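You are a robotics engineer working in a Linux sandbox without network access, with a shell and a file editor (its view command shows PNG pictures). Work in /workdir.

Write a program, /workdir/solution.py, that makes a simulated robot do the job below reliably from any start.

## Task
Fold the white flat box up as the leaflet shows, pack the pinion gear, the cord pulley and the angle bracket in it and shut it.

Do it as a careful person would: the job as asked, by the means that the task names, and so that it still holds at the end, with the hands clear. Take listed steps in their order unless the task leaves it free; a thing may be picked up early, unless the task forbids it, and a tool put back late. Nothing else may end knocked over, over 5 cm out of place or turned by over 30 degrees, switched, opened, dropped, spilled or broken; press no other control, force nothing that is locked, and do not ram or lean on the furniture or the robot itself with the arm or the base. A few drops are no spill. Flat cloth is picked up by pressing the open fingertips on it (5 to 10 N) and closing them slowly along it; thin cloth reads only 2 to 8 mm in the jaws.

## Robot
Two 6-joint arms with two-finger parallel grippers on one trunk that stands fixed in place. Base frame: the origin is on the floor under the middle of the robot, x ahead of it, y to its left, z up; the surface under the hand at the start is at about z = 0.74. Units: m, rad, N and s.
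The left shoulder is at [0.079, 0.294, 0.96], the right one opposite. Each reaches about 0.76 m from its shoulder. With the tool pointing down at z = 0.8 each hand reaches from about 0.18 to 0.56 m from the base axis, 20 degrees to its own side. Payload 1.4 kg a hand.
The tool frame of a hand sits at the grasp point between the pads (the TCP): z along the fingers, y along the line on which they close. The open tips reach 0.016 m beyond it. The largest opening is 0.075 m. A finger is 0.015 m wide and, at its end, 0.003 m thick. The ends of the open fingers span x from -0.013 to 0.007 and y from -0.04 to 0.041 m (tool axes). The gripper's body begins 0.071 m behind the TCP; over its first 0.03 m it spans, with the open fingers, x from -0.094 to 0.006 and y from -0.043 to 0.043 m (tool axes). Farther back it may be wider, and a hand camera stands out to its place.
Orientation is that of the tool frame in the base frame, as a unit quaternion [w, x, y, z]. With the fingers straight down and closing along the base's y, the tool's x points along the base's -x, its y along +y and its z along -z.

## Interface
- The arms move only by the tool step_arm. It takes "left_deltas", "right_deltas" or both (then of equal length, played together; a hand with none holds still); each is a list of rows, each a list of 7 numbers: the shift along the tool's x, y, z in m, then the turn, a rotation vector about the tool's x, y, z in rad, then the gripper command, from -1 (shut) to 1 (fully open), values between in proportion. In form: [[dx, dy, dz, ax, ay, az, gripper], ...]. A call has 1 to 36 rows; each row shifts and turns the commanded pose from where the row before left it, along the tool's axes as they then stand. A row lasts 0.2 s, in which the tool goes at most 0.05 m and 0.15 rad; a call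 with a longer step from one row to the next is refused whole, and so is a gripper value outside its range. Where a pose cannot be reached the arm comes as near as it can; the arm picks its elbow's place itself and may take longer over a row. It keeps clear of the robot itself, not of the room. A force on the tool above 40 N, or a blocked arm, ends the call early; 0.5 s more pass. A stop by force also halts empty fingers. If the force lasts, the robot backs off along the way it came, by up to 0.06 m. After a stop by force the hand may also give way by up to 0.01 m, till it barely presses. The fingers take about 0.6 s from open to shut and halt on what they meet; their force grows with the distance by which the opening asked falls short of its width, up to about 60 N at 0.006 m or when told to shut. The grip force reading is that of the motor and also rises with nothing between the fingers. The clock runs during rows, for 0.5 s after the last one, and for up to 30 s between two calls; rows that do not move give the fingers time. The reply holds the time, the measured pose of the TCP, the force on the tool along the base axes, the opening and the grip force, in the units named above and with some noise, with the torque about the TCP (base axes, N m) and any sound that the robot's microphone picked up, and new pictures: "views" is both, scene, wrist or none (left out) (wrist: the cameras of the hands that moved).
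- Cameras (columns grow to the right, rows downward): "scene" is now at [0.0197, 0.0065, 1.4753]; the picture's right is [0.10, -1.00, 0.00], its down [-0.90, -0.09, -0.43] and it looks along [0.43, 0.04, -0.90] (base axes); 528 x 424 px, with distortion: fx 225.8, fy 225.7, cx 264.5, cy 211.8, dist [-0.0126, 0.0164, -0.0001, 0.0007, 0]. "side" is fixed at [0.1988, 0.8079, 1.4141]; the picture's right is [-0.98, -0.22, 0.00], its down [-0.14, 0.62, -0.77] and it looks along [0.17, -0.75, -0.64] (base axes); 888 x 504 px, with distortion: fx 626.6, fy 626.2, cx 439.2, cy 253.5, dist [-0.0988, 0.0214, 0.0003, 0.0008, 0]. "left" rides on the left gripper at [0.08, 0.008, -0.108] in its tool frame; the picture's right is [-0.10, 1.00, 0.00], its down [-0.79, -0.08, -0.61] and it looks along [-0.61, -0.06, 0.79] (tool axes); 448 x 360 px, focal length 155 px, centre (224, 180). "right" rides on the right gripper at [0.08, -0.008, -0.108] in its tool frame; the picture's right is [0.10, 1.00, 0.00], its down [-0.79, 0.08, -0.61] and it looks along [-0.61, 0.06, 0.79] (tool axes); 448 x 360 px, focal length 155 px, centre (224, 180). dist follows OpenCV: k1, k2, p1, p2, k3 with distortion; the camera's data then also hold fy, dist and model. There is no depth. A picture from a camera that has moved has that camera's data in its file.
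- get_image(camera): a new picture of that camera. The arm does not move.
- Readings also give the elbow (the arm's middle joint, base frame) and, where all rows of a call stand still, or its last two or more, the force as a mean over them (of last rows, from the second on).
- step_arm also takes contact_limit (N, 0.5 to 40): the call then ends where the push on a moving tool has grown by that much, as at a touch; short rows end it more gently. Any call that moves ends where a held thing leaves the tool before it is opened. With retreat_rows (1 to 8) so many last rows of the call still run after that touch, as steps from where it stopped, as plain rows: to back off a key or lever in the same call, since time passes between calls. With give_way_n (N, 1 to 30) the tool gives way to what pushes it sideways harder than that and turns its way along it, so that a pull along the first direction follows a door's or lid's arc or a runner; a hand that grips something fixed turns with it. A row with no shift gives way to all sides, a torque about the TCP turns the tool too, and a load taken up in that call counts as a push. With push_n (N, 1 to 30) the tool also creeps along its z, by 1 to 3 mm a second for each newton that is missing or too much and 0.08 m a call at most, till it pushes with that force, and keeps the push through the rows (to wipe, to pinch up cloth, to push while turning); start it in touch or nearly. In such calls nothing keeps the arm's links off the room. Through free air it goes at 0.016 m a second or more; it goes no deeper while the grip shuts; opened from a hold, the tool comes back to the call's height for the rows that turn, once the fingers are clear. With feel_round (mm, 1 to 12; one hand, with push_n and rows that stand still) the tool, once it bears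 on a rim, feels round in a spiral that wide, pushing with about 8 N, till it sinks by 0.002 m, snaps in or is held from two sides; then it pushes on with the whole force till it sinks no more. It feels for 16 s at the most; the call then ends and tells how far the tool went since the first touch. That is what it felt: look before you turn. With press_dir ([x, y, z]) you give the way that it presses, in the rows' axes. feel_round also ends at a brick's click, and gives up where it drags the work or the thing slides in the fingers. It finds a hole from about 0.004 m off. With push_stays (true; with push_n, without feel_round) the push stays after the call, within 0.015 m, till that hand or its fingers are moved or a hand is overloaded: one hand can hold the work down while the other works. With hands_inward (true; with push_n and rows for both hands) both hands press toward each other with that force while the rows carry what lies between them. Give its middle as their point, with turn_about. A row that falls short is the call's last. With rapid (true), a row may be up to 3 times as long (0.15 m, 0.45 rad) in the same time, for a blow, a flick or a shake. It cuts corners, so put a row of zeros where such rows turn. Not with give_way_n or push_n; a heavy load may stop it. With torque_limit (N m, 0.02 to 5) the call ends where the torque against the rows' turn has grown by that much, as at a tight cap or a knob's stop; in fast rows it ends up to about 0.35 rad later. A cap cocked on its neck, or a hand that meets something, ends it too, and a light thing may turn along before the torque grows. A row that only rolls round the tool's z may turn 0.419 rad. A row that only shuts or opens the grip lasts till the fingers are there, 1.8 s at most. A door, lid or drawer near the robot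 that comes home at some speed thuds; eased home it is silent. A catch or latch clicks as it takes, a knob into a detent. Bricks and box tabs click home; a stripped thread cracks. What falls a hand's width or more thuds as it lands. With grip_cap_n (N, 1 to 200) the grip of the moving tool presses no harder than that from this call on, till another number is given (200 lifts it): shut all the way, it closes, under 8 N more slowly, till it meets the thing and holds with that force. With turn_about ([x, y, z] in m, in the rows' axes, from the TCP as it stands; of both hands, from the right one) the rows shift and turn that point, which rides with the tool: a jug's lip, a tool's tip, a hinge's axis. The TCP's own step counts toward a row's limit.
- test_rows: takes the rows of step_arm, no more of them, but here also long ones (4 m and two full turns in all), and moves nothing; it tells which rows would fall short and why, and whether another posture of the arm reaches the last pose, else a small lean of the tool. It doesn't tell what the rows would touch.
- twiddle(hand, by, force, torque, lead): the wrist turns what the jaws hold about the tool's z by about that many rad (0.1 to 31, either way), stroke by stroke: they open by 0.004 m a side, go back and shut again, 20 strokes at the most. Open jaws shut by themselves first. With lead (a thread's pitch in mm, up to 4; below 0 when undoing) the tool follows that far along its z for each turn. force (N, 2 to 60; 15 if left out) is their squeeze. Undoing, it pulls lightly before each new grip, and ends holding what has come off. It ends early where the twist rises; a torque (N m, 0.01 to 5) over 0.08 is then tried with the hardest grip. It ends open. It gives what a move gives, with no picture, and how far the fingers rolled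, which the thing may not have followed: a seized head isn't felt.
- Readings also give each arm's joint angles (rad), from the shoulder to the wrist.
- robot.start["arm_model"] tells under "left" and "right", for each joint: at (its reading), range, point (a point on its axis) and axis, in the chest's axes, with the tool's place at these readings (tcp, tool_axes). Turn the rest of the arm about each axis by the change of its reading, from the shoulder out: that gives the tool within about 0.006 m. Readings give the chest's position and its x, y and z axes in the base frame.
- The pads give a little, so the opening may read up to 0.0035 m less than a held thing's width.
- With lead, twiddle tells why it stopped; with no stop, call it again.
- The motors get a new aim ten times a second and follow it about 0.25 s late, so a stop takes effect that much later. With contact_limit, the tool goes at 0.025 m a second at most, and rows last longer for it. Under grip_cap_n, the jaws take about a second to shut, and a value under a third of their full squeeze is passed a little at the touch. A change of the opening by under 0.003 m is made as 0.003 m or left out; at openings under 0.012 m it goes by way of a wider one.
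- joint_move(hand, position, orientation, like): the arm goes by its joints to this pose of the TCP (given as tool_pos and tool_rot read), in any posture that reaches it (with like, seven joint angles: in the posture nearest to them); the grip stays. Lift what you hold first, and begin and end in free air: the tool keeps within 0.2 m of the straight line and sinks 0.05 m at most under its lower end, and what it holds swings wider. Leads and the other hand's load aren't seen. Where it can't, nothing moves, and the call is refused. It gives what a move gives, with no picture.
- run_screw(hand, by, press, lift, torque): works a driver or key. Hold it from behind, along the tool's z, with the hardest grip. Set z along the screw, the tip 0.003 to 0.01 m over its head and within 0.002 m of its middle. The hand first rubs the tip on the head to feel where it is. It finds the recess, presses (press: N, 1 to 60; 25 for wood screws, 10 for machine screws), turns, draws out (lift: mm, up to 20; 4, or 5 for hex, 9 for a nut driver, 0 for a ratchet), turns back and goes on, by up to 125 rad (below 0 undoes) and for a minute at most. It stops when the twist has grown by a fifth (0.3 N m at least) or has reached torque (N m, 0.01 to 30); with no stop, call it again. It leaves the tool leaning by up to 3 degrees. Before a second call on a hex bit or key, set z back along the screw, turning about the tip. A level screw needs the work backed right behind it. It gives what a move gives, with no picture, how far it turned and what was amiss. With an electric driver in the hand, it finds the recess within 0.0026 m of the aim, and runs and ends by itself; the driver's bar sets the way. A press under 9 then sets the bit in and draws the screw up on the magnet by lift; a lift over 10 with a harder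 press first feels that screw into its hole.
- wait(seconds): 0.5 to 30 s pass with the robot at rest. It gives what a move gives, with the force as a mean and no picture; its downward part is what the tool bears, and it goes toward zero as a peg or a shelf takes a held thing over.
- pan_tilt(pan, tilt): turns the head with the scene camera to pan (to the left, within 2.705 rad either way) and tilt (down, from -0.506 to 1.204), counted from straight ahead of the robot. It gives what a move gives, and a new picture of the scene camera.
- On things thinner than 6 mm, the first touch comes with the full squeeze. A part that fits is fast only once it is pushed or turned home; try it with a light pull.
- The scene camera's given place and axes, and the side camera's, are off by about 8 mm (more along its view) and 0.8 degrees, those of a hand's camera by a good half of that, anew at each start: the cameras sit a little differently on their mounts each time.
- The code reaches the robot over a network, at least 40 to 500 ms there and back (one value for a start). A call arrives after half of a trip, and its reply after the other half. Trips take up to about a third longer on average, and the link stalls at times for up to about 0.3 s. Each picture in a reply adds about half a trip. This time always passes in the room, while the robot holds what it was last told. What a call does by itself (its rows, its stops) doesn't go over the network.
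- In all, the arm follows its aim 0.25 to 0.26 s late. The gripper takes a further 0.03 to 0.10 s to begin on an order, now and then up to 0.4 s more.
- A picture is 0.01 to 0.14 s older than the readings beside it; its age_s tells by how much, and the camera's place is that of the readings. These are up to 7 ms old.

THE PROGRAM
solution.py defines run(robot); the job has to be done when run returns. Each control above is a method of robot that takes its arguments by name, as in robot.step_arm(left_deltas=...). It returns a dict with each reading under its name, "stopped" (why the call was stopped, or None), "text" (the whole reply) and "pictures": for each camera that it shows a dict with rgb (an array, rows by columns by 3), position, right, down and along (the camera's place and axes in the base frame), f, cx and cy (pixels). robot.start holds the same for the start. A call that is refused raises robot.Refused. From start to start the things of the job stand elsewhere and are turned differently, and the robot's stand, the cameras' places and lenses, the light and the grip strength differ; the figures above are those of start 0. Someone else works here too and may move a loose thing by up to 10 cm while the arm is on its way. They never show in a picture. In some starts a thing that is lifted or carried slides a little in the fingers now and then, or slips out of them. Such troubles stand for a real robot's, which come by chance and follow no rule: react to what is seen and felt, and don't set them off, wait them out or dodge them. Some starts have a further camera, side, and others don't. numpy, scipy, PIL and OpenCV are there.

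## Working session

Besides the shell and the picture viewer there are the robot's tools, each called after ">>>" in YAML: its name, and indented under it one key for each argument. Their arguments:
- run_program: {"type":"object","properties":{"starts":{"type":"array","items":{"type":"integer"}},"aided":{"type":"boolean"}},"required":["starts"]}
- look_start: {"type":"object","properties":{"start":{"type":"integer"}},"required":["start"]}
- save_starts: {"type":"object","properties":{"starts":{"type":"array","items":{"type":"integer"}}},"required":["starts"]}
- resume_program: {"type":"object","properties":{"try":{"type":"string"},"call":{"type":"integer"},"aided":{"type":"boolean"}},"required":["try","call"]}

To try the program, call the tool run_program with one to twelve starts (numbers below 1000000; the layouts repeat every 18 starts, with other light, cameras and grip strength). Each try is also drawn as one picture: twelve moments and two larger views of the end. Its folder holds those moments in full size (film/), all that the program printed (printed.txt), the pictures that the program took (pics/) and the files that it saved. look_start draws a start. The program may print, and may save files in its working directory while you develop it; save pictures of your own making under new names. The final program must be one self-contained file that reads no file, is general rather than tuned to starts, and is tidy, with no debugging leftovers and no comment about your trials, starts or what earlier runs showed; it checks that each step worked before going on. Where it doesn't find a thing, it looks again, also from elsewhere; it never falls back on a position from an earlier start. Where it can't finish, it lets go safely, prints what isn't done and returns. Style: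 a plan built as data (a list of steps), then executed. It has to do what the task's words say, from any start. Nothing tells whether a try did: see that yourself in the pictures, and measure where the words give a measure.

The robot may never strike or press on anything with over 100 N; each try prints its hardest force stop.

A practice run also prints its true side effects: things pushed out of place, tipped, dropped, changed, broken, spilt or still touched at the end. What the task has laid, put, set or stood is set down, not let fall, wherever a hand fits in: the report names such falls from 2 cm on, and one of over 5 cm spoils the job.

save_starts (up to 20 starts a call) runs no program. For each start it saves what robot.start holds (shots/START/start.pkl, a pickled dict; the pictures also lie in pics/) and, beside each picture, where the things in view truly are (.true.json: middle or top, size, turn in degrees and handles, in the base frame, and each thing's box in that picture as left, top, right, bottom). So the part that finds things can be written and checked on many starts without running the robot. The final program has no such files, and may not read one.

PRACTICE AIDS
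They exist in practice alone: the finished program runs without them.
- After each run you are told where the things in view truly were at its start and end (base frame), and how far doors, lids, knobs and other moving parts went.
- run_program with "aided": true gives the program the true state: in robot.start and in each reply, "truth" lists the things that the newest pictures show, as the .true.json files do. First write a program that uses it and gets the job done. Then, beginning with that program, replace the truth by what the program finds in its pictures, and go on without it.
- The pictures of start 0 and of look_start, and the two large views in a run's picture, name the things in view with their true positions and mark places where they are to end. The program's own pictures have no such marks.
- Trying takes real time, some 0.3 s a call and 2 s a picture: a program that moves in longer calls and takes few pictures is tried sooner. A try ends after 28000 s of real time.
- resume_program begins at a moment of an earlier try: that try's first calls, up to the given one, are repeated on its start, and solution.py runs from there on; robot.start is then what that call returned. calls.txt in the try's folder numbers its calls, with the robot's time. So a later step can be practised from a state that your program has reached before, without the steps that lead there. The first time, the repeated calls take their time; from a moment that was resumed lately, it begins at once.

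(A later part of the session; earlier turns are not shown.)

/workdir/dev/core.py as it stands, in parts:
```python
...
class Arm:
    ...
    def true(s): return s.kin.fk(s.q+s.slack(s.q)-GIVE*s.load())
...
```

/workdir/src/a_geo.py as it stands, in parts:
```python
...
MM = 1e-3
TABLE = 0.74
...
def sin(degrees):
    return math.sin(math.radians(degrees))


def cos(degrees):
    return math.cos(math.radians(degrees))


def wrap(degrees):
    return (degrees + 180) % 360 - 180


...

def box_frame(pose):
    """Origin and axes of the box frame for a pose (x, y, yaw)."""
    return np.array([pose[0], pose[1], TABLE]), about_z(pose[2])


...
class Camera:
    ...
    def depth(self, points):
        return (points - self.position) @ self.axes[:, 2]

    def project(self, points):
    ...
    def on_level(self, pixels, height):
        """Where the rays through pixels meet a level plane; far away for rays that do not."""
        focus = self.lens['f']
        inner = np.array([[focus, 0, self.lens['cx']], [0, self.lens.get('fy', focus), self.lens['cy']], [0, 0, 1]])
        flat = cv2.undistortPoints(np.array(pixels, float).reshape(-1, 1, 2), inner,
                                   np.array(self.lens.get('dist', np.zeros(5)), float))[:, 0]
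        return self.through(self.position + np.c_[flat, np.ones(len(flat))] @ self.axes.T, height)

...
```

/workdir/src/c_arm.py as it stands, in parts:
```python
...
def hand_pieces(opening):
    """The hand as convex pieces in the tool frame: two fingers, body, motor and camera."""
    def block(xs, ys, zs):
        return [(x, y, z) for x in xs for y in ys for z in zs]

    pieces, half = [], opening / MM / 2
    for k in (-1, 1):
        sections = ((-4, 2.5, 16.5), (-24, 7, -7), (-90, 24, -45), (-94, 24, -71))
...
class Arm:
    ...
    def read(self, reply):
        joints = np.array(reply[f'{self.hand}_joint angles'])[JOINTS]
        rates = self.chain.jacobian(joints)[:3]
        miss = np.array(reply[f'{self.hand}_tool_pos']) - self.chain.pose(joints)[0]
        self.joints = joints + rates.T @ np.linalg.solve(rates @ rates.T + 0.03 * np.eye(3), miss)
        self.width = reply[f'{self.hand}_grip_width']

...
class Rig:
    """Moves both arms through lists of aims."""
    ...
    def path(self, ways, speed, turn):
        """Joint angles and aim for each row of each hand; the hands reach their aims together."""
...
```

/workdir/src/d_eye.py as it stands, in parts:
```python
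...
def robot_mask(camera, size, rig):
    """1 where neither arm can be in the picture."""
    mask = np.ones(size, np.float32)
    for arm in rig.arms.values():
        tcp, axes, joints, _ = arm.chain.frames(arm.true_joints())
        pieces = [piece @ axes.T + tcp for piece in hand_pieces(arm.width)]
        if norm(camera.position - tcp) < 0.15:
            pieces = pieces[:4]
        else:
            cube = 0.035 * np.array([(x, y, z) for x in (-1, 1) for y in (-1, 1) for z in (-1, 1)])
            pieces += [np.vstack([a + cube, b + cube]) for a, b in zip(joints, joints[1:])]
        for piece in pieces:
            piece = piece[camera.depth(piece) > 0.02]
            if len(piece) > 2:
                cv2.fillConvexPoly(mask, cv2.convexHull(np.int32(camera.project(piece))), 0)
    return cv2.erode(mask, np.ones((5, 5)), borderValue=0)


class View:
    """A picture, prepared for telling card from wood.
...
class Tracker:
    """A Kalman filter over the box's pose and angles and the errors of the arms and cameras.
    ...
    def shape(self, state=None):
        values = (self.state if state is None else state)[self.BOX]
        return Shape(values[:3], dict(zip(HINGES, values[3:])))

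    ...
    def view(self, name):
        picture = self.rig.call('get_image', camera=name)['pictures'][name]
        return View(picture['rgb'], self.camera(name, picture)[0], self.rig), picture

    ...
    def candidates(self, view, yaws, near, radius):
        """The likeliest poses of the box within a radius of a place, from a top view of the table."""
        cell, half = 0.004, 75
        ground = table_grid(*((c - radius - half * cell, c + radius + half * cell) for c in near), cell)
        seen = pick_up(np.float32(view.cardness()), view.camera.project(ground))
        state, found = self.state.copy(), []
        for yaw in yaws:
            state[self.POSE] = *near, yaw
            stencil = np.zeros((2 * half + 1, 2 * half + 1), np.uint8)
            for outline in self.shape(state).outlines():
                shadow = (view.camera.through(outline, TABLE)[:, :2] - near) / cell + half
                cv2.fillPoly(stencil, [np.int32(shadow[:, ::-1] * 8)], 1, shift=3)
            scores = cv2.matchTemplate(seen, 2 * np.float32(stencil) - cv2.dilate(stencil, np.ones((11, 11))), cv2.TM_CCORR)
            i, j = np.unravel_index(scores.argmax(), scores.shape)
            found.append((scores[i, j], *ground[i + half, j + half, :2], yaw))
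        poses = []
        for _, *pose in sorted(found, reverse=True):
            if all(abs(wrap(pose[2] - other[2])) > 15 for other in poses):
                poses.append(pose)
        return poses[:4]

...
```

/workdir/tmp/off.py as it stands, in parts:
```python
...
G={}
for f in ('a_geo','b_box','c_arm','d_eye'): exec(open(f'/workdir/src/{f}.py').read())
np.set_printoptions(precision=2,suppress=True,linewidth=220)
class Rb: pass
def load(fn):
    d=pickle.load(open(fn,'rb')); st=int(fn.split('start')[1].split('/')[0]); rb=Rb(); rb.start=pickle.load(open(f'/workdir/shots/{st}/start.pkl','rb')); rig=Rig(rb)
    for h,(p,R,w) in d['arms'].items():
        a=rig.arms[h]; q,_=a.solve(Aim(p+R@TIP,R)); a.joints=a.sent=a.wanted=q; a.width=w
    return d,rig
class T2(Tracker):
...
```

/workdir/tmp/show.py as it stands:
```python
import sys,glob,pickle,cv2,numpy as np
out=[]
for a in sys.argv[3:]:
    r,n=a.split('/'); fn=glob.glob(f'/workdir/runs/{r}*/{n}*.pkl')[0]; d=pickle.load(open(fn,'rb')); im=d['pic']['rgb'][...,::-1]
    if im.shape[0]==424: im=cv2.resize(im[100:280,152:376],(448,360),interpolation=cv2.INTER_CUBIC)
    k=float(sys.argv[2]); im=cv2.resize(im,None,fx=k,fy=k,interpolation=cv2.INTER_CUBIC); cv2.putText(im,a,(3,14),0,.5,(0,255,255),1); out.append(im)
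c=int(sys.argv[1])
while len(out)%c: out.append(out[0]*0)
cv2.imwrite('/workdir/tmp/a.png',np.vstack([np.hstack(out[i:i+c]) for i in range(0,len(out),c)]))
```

```bash
cd /workdir && sed -i 's/scores = cv2.matchTemplate(seen, 2 \* np.float32(stencil) - cv2.dilate(stencil, np.ones((11, 11))), cv2.TM_CCORR)/stencil = 3.0 * stencil - 2.0 * cv2.dilate(stencil, np.ones((11, 11)))\n            scores = cv2.matchTemplate(seen, np.float32(stencil), cv2.TM_CCORR)/' src/d_eye.py && cat > src/e_parts.py <<'E'
# ---------------------------------------------------------------- seeing the parts

Part = namedtuple('Part', 'coloured pieces width is_round')
Sighting = namedtuple('Sighting', 'x y yaw match')


def disc(radius, height):
    return [(radius * cos(a), radius * sin(a), z) for a in range(0, 360, 20) for z in (0, height)]


PARTS = {
    'pinion gear': Part(lambda r, g, b: (r > 1.58 * g) & (b < 0.65 * g) & (r > 60),
                        [disc(20, 12), disc(10, 22)], 0.039, True),
    'cord pulley': Part(lambda r, g, b: (b > 1.2 * g) & (r > 1.15 * g) & (b > 35), [disc(19, 20)], 0.037, True),
    'angle bracket': Part(lambda r, g, b: (r < 0.78 * g) & (b < 0.9 * g) & (g > 35),
                          [block((-21, 21), (-14, 14), (0, 4)), block((-21, -17), (-14, 14), (0, 22)),
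                           block((-17,), (-2, 2), (4, 20)) + block((15,), (-2, 2), (4,))], 0.0275, False)}


def middle_of(mask):
    moments = cv2.moments(mask, True)
    return np.array([moments['m10'], moments['m01']]) / max(moments['m00'], 1) + 0.5


def fit_part(part, view, patch, corner, zoom):
    """Lays the part's outline over a patch of its colour, trying each way it may be turned."""
    camera = view.camera
    size = patch.shape[::-1]
    free = cv2.warpAffine(view.free, np.c_[zoom * np.eye(2), -zoom * corner], size) > 0.5
    patch = patch * free

    def below(mask):
        return camera.on_level(corner + middle_of(mask) / zoom, TABLE + 0.01)[0, :2]

    def outline(x, y, yaw):
        origin, axes = box_frame((x, y, yaw))
        canvas = np.zeros_like(patch)
        for piece in part.pieces:
            pixels = (camera.project(np.array(piece) * MM @ axes.T + origin) - corner) * zoom - 0.5
            cv2.fillConvexPoly(canvas, cv2.convexHull(np.int32(pixels * 4)), 1, shift=2)
        return canvas * free

    def tried(yaw):
        place = below(patch)
        for _ in range(2):
            drawn = outline(*place, yaw)
            place = place + (below(patch) - below(drawn)) * drawn.any()
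        drawn = outline(*place, yaw)
        return Sighting(*place, yaw, (drawn & patch).sum() / max((drawn | patch).sum(), 1))

    if part.is_round:
        return tried(0)
    rough = max(map(tried, range(-180, 180, 12)), key=lambda seen: seen.match)
    return max(map(tried, rough.yaw + np.arange(-8, 9, 2)), key=lambda seen: seen.match)


def find_part(name, view):
    """Where a picture shows a part on the table or in the box; None if it does not."""
    part, camera, zoom, best = PARTS[name], view.camera, 3, None
    mask = np.uint8(part.coloured(*cv2.split(view.rgb)) & (view.free > 0))
    _, _, boxes, middles = cv2.connectedComponentsWithStats(cv2.morphologyEx(mask, cv2.MORPH_CLOSE, np.ones((3, 3))))
    for (left, top, wide, high, area), middle in zip(boxes[1:], middles[1:]):
        place = camera.on_level(middle, TABLE + 0.01)[0]
        across = 0.04 * camera.lens['f'] / max(camera.depth(place), 0.01)
        if not (0.1 < place[0] < 0.75 and abs(place[1]) < 0.6 and max(0.12 * across ** 2, 12) < area < 3 * across ** 2):
            continue
        margin = int(across / 2) + 3
        corner = np.maximum([left - margin, top - margin], 0)
        close = view.rgb[corner[1]:top + high + margin, corner[0]:left + wide + margin]
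        patch = np.uint8(part.coloured(*cv2.split(cv2.resize(close, None, fx=zoom, fy=zoom))))
        patch = cv2.morphologyEx(patch, cv2.MORPH_OPEN, np.ones((3, 3)))
        if part.is_round and patch.any():
            cv2.fillConvexPoly(patch, cv2.convexHull(cv2.findNonZero(patch)), 1)
        seen = fit_part(part, view, patch, corner, zoom) if patch.any() else None
        if seen and seen.match > (best.match if best else 0.35):
            best = seen
    return best


E
python3 - <<'E'
p='/workdir/src/c_arm.py'; s=open(p).read()
s=s.replace('''    def block(xs, ys, zs):
        return [(x, y, z) for x in xs for y in ys for z in zs]

''','')
open(p,'w').write(s)
p='/workdir/src/a_geo.py'; s=open(p).read()
s=s.replace('''def box_frame(pose):''','''def block(xs, ys, zs):
    return [(x, y, z) for x in xs for y in ys for z in zs]


def box_frame(pose):''')
open(p,'w').write(s)
p='/workdir/src/d_eye.py'; s=open(p).read()
s=s.replace("0.035 * np.array([(x, y, z) for x in (-1, 1) for y in (-1, 1) for z in (-1, 1)])","np.array(block(*[(-0.035, 0.035)] * 3))")
open(p,'w').write(s)
E
sed -i "s/'c_arm','d_eye')/'c_arm','d_eye','e_parts')/" tmp/off.py
cat > tmp/off4.py <<'E'
import sys; sys.path.insert(0,'/workdir/tmp'); from off import *
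import json
def truth(st): return {t['name']:t for p in glob.glob(f'/workdir/shots/{st}/pics/*.true.json') for t in json.load(open(p))['things']}
def txt(n,s,T):
    if s is None: return f' {n.split()[1][0]}:none'
    t=T[n]; return f" {n.split()[1][0]}:{(s.x-t['centre'][0])*1e3:.0f},{(s.y-t['centre'][1])*1e3:.0f}"+('' if PARTS[n].is_round else f",{wrap(s.yaw-t['yaw']):.0f}")+f"/{s.match:.2f}"
for st in range(18):
    rb=Rb(); rb.start=pickle.load(open(f'/workdir/shots/{st}/start.pkl','rb')); rig=Rig(rb); t=Tracker(rig); line=f'{st:2d}'
    for cam in ('scene','left','right'):
        pic=rb.start['pictures'][cam]; view=View(pic['rgb'],t.camera(cam,pic)[0],rig); line+=' |'+''.join(txt(n,find_part(n,view),truth(st)) for n in PARTS)
    print(line)
ims=[]
for fn in sorted(glob.glob('/workdir/runs/040*/*_p.pkl')):
    d,rig=load(fn); t=T2(rig); view=View(d['pic']['rgb'],t.camera(d['cam'],d['pic'])[0],rig); t0=time.process_time(); print(fn[-9:],d['cam'],''.join(txt(n,find_part(n,view),d['T']) for n in PARTS),round(time.process_time()-t0,2))
E
OMP_NUM_THREADS=1 python3 tmp/off4.py; python3 tmp/show.py 2 2 040/195 040/202
```

```text
 0 | g:10,7/0.84 p:11,-5/0.87 b:none | g:8,-5/0.87 p:3,-18/0.94 b:15,-22,-2/0.94 | g:8,42/0.84 p:-12,20/0.85 b:-13,15,-4/0.77
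 1 | g:-3,21/0.89 p:none b:4,19,-168/0.72 | g:-16,13/0.93 p:-9,17/0.69 b:-7,2,2/0.85 | g:-5,-1/0.95 p:none b:-15,-0,0/0.94
 2 | g:none p:-11,-1/0.86 b:-10,-2,-1/0.87 | g:none p:14,-35/0.88 b:13,-28,-7/0.91 | g:none p:23,19/0.93 b:18,23,5/0.91
 3 | g:5,-8/0.95 p:6,-11/0.80 b:5,-11,-1/0.86 | g:-1,11/0.91 p:6,18/0.84 b:9,8,-3/0.85 | g:-16,9/0.95 p:7,15/0.92 b:6,0,3/0.89
 4 | g:-11,-17/0.78 p:-12,-10/0.79 b:-9,-10,6/0.80 | g:11,-1/0.70 p:-6,5/0.86 b:-2,11,0/0.88 | g:21,12/0.94 p:-8,3/0.90 b:-4,9,-4/0.91
 5 | g:7,-9/0.91 p:9,-6/0.75 b:7,-9,-168/0.81 | g:-15,8/0.94 p:-8,-11/0.65 b:-6,-11,2/0.93 | g:-9,4/0.93 p:5,-4/0.95 b:8,-0,2/0.93
 6 | g:-11,12/0.84 p:-15,-1/0.89 b:-18,3,173/0.89 | g:-13,5/0.75 p:-10,22/0.77 b:-7,9,1/0.87 | g:-16,-31/0.84 p:4,-9/0.91 b:1,-14,1/0.94
 7 | g:-7,-0/0.86 p:-9,-6/0.88 b:-9,-5,-1/0.92 | g:-10,-21/0.87 p:-12,-47/0.92 b:-18,-41,1/0.92 | g:-35,17/0.91 p:-14,12/0.88 b:-14,6,3/0.92
 8 | g:1,-3/0.94 p:7,-9/0.82 b:4,-11,4/0.83 | g:10,-10/0.88 p:-6,-36/0.90 b:-19,-30,-8/0.92 | g:-4,16/0.94 p:-6,2/0.93 b:-9,2,0/0.93
 9 | g:5,11/0.76 p:5,-1/0.78 b:3,-5,5/0.79 | g:-5,13/0.84 p:-16,23/0.66 b:-15,27,11/0.67 | g:-3,-26/0.89 p:-3,-8/0.86 b:-4,-9,-5/0.89
10 | g:9,6/0.83 p:6,8/0.77 b:none | g:-2,-10/0.93 p:18,-26/0.92 b:30,-28,7/0.84 | g:-14,6/0.93 p:-16,-8/0.95 b:-1,-3,-97/0.78
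11 | g:-1,-1/0.91 p:1,-6/0.96 b:none | g:11,-8/0.85 p:13,-6/0.85 b:13,-11,-1/0.91 | g:-2,-14/0.90 p:-5,-12/0.97 b:-5,-13,-1/0.92
12 | g:none p:6,-8/0.74 b:8,-8,170/0.83 | g:none p:-8,3/0.78 b:-6,8,-2/0.84 | g:32,12/0.91 p:-3,-3/0.88 b:-5,8,-2/0.91
13 | g:2,-22/0.75 p:none b:5,-15,-3/0.89 | g:-18,-7/0.87 p:-19,9/0.73 b:-14,-2,5/0.88 | g:50,25/0.92 p:-3,1/0.70 b:-6,12,-5/0.93
14 | g:10,6/0.85 p:11,7/0.82 b:none | g:-5,-7/0.97 p:-21,-22/0.98 b:-12,-28,3/0.88 | g:14,4/0.94 p:-9,4/0.95 b:-10,-6,-11/0.77
15 | g:2,4/0.84 p:-3,5/0.79 b:-3,7,5/0.77 | g:-18,-5/0.86 p:-0,-0/0.85 b:2,-15,9/0.87 | g:6,5/0.95 p:18,-0/0.97 b:9,-2,1/0.95
16 | g:-12,13/0.88 p:-22,15/0.44 b:-19,5,0/0.83 | g:16,2/0.85 p:10,-4/0.88 b:15,-9,2/0.85 | g:-41,-28/0.74 p:3,-15/0.92 b:-8,-8,6/0.81
17 | g:none p:-6,3/0.78 b:-7,4,-3/0.88 | g:-9,13/0.95 p:none b:7,23,3/0.75 | g:8,39/0.92 p:-1,18/0.79 b:-1,17,-3/0.80
167_p.pkl right  g:none p:-1,1/0.98 b:-0,1,0/0.95 0.04
171_p.pkl right  g:none p:-3,2/0.97 b:5,41,172/0.63 0.04
174_p.pkl right  g:none p:none b:0,7,1/0.89 0.04
176_p.pkl right  g:none p:-0,2/0.93 b:0,7,-9/0.89 0.03
180_p.pkl right  g:none p:3,7/0.51 b:3,11,11/0.77 0.03
183_p.pkl right  g:none p:-2,-3/0.92 b:-1,13,-5/0.47 0.04
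185_p.pkl right  g:-6,-21/0.85 p:-1,-2/0.95 b:none 0.01
189_p.pkl right  g:-6,-19/0.84 p:30,35/0.46 b:none 0.01
192_p.pkl right  g:none p:1,5/0.98 b:1,4,1/0.97 0.05
195_p.pkl left  g:-2,3/0.98 p:none b:none 0.01
199_p.pkl left  g:25,-28/0.45 p:none b:-6,-20,179/0.71 0.03
202_p.pkl left  g:1,-1/0.83 p:-0,-1/0.83 b:-0,-4,1/0.79 0.04
```

View /workdir/tmp/a.png

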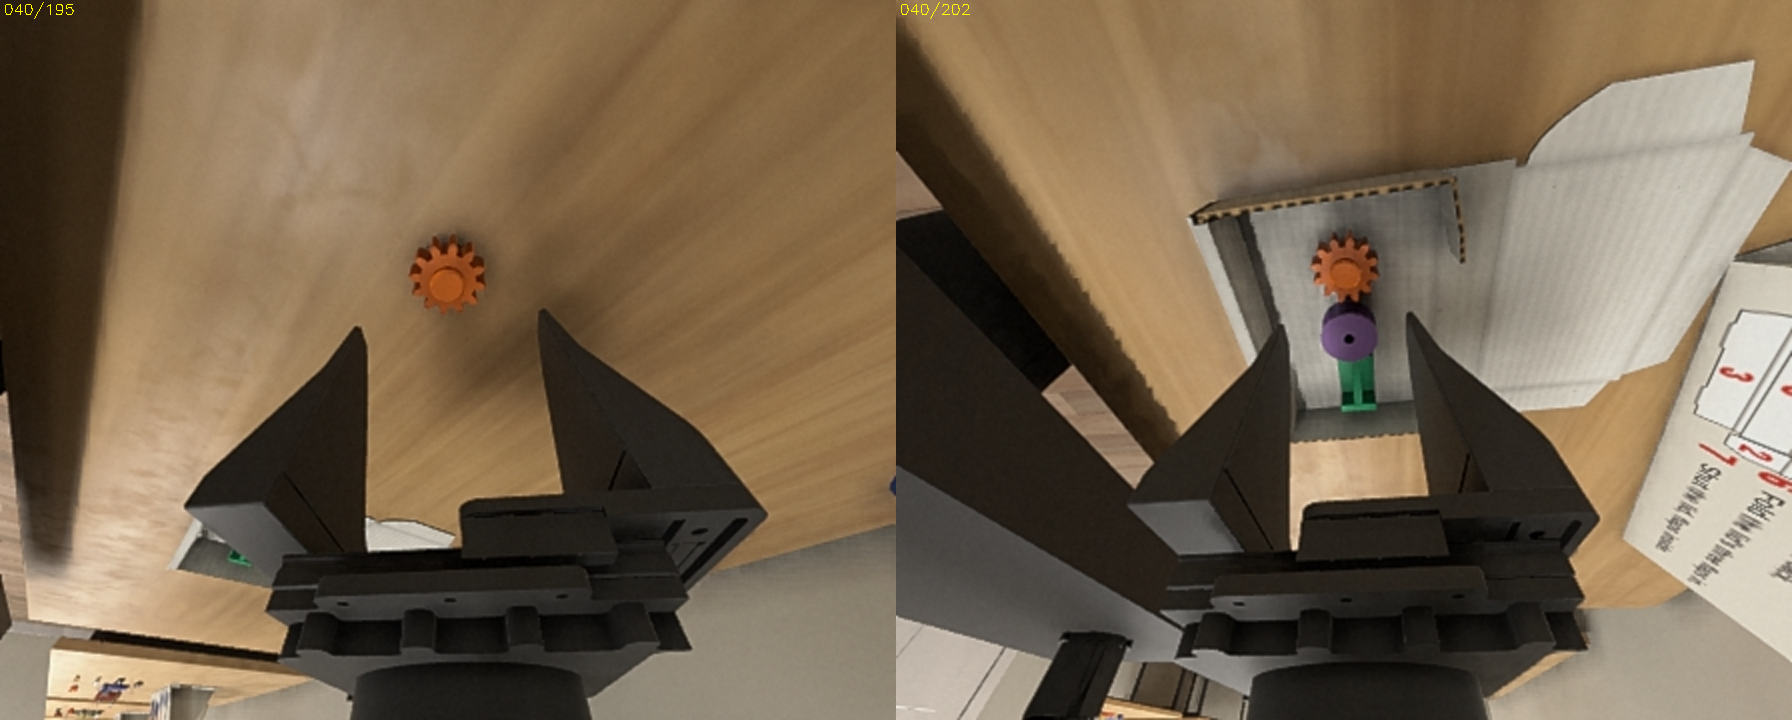

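```bash
cd /workdir && cut -c1-220 runs/060_start5/printed.txt; cut -c1-200 runs/052_start5/printed.txt | head -24; cut -c1-200 runs/030_start5/printed.txt | head -30; cat runs/060_start5/calls.txt | tail -5
```

```text
   rest 43 3.0 0.8 True
237 upright l[ 1 58 63] F[ 0 -9 -4] w43.2 g1 r[  1 -54  19] F[ 0  6 -1] w8.6 g54 bw=91 l=18 lf=54? llw=91 rlw=92 box[377 -20 742] -1 t0
239 hooked l[ 0 54 62] F[ 0 -7 -4] w43.2 g1 r[  3 -63  28] F[0 5 2] w19.1 g2 bw=91 l=18 lf=54? llw=91 rlw=92 box[377 -23 741] -1 t0
241 vee(122, 8, 5.5) l[-1 47 56] F[-1 -5 -5] w43.2 g1 r[  3 -62  28] F[0 5 2] w19.1 g1 bw=91 l=40 lf=54 llw=91 rlw=92 box[377 -23 741] -1 t0
243 vee(157, 1, 4.3) l[-1 21 52] F[-1 -2 -5] w61.2 g1 r[  0 -67  24] F[ 0  1 -1] w18.7 g0 bw=91 l=69 lf=55 llw=91 rlw=92 box[377 -26 741] -1 t0
245 ready l[-4 23 52] F[-1 -2 -4] w61.2 g0 r[  0 -81  55] F[ 0  0 -1] w7.6 g0 bw=91 l=69 lf=55 llw=91 rlw=92 box[377 -26 741] -1 t0
247 tuck(159, 2.8, 4.8, -59, 47, 3.5, 0.3) l[-4 20 52] F[ 0 -4 -4] w60.8 g0 r[  0 -59  44] F[ 0  4 -1] w7.2 g0 bw=91 l=70 lf=91 llw=91 rlw=92 box[377 -28 741] -1 t0
249 tuck(160, 4.3, 5.5, -49, 44.5, 5.3, 0) l[-4 20 52] F[-1 -5 -6] w60.8 g0 r[  0 -49  43] F[ 0  5 -1] w7.2 g0 bw=90 l=70 lf=112 llw=91 rlw=92 box[378 -28 741] -1 t0
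251 tuck(164, 4.3, 9, -51, 43.5, 5.3, 0) l[-3 20 52] F[ -1  -6 -11] w60.8 g0 r[  1 -49  43] F[0 5 0] w6.8 g0 bw=90 l=70 lf=112 llw=91 rlw=92 box[378 -28 741] -1 t0
253 tuck(167, 4.5, 13, -52, 43, 5.3, 0) l[-3 20 52] F[ -1  -7 -16] w61.2 g0 r[  1 -49  43] F[0 5 0] w6.8 g0 bw=91 l=71 lf=111 llw=91 rlw=92 box[378 -28 741] -1 t0
255 tuck(168, 5, 18, -52, 43, 5, 0) l[-4 19 50] F[ -1  -7 -21] w61.2 g1 r[  1 -49  42] F[0 5 0] w6.5 g0 bw=90 l=73 lf=111 llw=91 rlw=92 box[378 -28 741] -1 t0
257 alone l[-4 18 34] F[-1 -1 -7] w61.2 g0 r[  3 -85  57] F[-1  0  1] w7.6 g0 bw=90 l=94 lf=87 llw=91 rlw=92 box[376 -29 741] -1 t0
MARK tucked call 257 clock 546.1
259 home l[-5 15 35] F[ -1  -2 -22] w58.3 g1 r[  3 -85  57] F[-1  0  1] w7.6 g0 bw=91 l=93 lf=88 llw=91 rlw=92 box[376 -29 741] -1 t0
262 free l[ 0 28 87] F[0 1 3] w58.3 g0 r[  2 -85  57] F[-1  0  1] w7.6 g0 bw=86 l=95 lf=84 llw=91 rlw=92 box[375 -32 741] -1 t0
264 free l[ 0 28 87] F[0 1 3] w58.3 g0 r[  2 -85  57] F[-1  0  1] w7.6 g0 bw=86 l=95 lf=84 llw=91 rlw=92 box[375 -32 741] -1 t0
267 end bw=86 l=95 lf=84 llw=91 rlw=92 box[375 -32 741] -1 t0
189 turned r[18.6 99.1 62.7] F[ 1.  -1.4  4.4] w24.8 g0 right side=91 box[371 -30 742] -1 t0
193 tilted l[  0 268  12] F[1 1 1] w0.0 g41 r[  0 -64  19] F[0 0 0] w8.6 g54 bw=-0 l=0 lf=0 llw=0 rlw=0 box[371 -31 752] -1 t9
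196 level l[ -4 214  48] F[0 0 1] w0.0 g41 r[  0 -61  18] F[ 0  0 -3] w8.6 g54 bw=12 l=10 lf=1 llw=0 rlw=0 box[371 -32 742] -1 t0
199 up l[ -1  28 156] F[ 0 -2 -2] w0.0 g41 r[  0 -61  18] F[ 0  0 -3] w8.6 g54 bw=91 l=15 lf=2 llw=0 rlw=0 box[372 -32 742] -1 t0
MARK up call 200 clock 439.0
   rest 47 3.5 1.2 True
206 pinched l[ 99 138  96] F[0 0 0] w2.2 g54 r[ -1 -64  18] F[ 0  0 -3] w8.6 g54 bw=48 l=2 lf=1 llw=0? rlw=14 box[361 -85 742] 25 t0
to 13
209 turned l[ 65 138  99] F[-2  0  4] w2.2 g54 r[ -1 -65  19] F[ 0  0 -3] w8.6 g54 bw=48 l=3 lf=-10 llw=0? rlw=155 box[361 -87 742] 26 t0
211 rest l[ 75 140 158] F[1 1 2] w24.1 g0 r[ -2 -66  19] F[ 0  0 -3] w8.6 g54 bw=47 l=4 lf=-1 llw=0? rlw=92 box[361 -88 742] 26 t0
   rest 47 3.6 2.0 True
217 pinched l[-101  137   96] F[ 2 -2 -3] w2.2 g54 r[ -3 -66  18] F[0 0 0] w8.6 g54 bw=52 l=-1 lf=-1 llw=14 rlw=92? box[470 -85 742] 11 t0
to 13
220 turned l[-62 134  97] F[0 0 1] w2.2 g54 r[ -3 -66  18] F[0 0 0] w8.6 g54 bw=47 l=2 lf=-10 llw=153 rlw=92? box[470 -84 742] 11 t1
222 rest l[-77 144 156] F[0 1 4] w24.1 g0 r[ -2 -66  18] F[0 0 0] w8.6 g54 bw=46 l=4 lf=-1 llw=91 rlw=92? box[471 -84 742] 11 t0
MARK wings call 222 clock 497.4
   rest 46 3.5 0.6 True
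228 pinched l[  2 172 129] F[ 2 -1 -1] w2.2 g54 r[ -2 -60  18] F[ 0  0 -4] w8.6 g54 bw=47 l=4 lf=4 llw=91 rlw=92 box[ 393 -101  742] -30 t0
230 turned l[  2 164 110] F[-2  0  1] w2.2 g54 r[ -2 -60  18] F[ 0  0 -4] w8.6 g54 bw=38 l=5 lf=106 llw=91 rlw=92 box[ 393 -101  742] -31 t0
232 rest l[-14 151 155] F[-6 -1  4] w29.9 g0 r[ -2 -60  18] F[ 0  0 -4] w8.6 g54 bw=44 l=4 lf=54 llw=91 rlw=92 box[ 393 -101  742] -31 t0
MARK flap call 232 clock 514.5
   rest 43 3.0 0.8 True
238 ready l[ -1 149  35] F[ 0 -2  0] w61.9 g0 r[ -2 -68  29] F[ 1  2 -2] w42.5 g0 bw=43 l=3 lf=54 llw=91 rlw=92 box[373 -23 742] -1 t0
MARK ready call 238 clock 525.1
pinion gear 40.0
   dz -0.0
 31 press r[ 76.9 -33.2   3. ] F[ -0.6   0.1 -22.5] w60.5 g0 box[342  -5 742] -82 t0
 33 lifted r[ 72.5 -31.6  -3.3] F[ -0.9   0.7 -16.5] w12.6 g0 right side=11 box[343  -6 742] -82 t0
 35 rest r[ 73.9 -27.6  37. ] F[-0.3 -0.  -0.7] w57.6 g0 right side=11 box[343  -2 742] -83 t0
   dz -1.2
 36 press r[ 56.8 -32.9   3. ] F[  0.    0.1 -22.1] w74.5 g0 box[343  -2 741] -83 t0
 38 lifted r[ 60.3 -34.4  -1. ] F[ -1.3   0.5 -16.8] w41.0 g3 right side=58 box[343   1 741] -83 t0
 40 rest r[ 54.2 -28.2  36.1] F[-0.2  0.1 -0. ] w74.9 g0 right side=29 box[344   6 742] -84 t0
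   dz -1.9
 42 ready r[131.2  -1.5  11.7] F[0.1 0.5 0.5] w28.4 g0 right side=29 right front ear=0 box[343   6 741] -84 t0
 43 push r[79.1 -0.2 31.8] F[-5.2  0.4 -2.9] w28.8 g2 right side=103 right front ear=0 box[344   6 741] -84 t0
 45 push 8 r[62.2 -0.3 21.7] F[ -4.2   0.4 -15.3] w28.1 g0 right side=140 right front ear=-11 box[344   6 741] -84 t0
 47 held 12 r[62.2 -0.3 21.7] F[ -4.2   0.4 -15.3] w28.1 g0 right side=144 right front ear=-23 box[344   6 741] -84 t0
 49 stood r[95.6 -4.  29.9] F[0.5 0.1 1.2] w28.4 g0 right side=86 right front ear=-10 box[344   6 741] -84 t0
   dz 1.8
 52 press l[ 78.  -29.1   3. ] F[ -1.1  -0.8 -24.4] w60.8 g0 box[342  10 741] -85 t0
 54 lifted l[ 80.  -29.8   3.8] F[ -1.8   0.6 -17.1] w37.8 g5 left side=41 box[343  10 741] -84 t0
 56 rest l[ 72.6 -29.9  34.7] F[ 0.  -0.3 -1.3] w58.0 g0 left side=17 box[343   8 742] -84 t0
   dz -0.9
 58 ready l[134.6  -1.1   3.8] F[0.6 0.6 1.4] w27.4 g0 left side=17 left front ear=0 box[343   8 741] -84 t0
 59 push l[82.8 -3.3 29.3] F[-4.4  0.3  0. ] w28.1 g2 left side=101 left front ear=0 box[343   8 741] -84 t0
 61 push 8 l[65.  -2.5 19.4] F[ -4.2   0.1 -14.4] w27.4 g0 left side=142 left front ear=-16 box[343   8 741] -84 t0
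 63 held 12 l[65.  -2.5 19.4] F[ -4.2   0.1 -14.4] w27.4 g0 left side=146 left front ear=-28 box[343   8 741] -84 t0
 65 stood l[94.1  1.1 27.9] F[-0.3 -0.  -0.6] w27.4 g0 left side=87 left front ear=-13 box[343   8 741] -84 t0
 72 turned r[97.  16.2 65.4] F[ 0.5 -1.8  3.9] w24.8 g0 right side=84 box[351   1 742] -90 t0
MARK sides call 73 clock 153.0
to -9.6
 75 round r[91.4 85.2 19.1] F[-1.   0.3 -2.6] w31.0 g0 right back ear=-10 box[351   1 742] -90 t0
 76 shut r[96.8 85.  16.8] F[-0.6  0.2 -0.7] w2.2 g54 right back ear=-10 box[351   1 742] -90 t0
263 577.0 s wait
264 577.1 s get_image
265 579.7 s step_arm
266 590.3 s wait
267 590.4 s get_image
```

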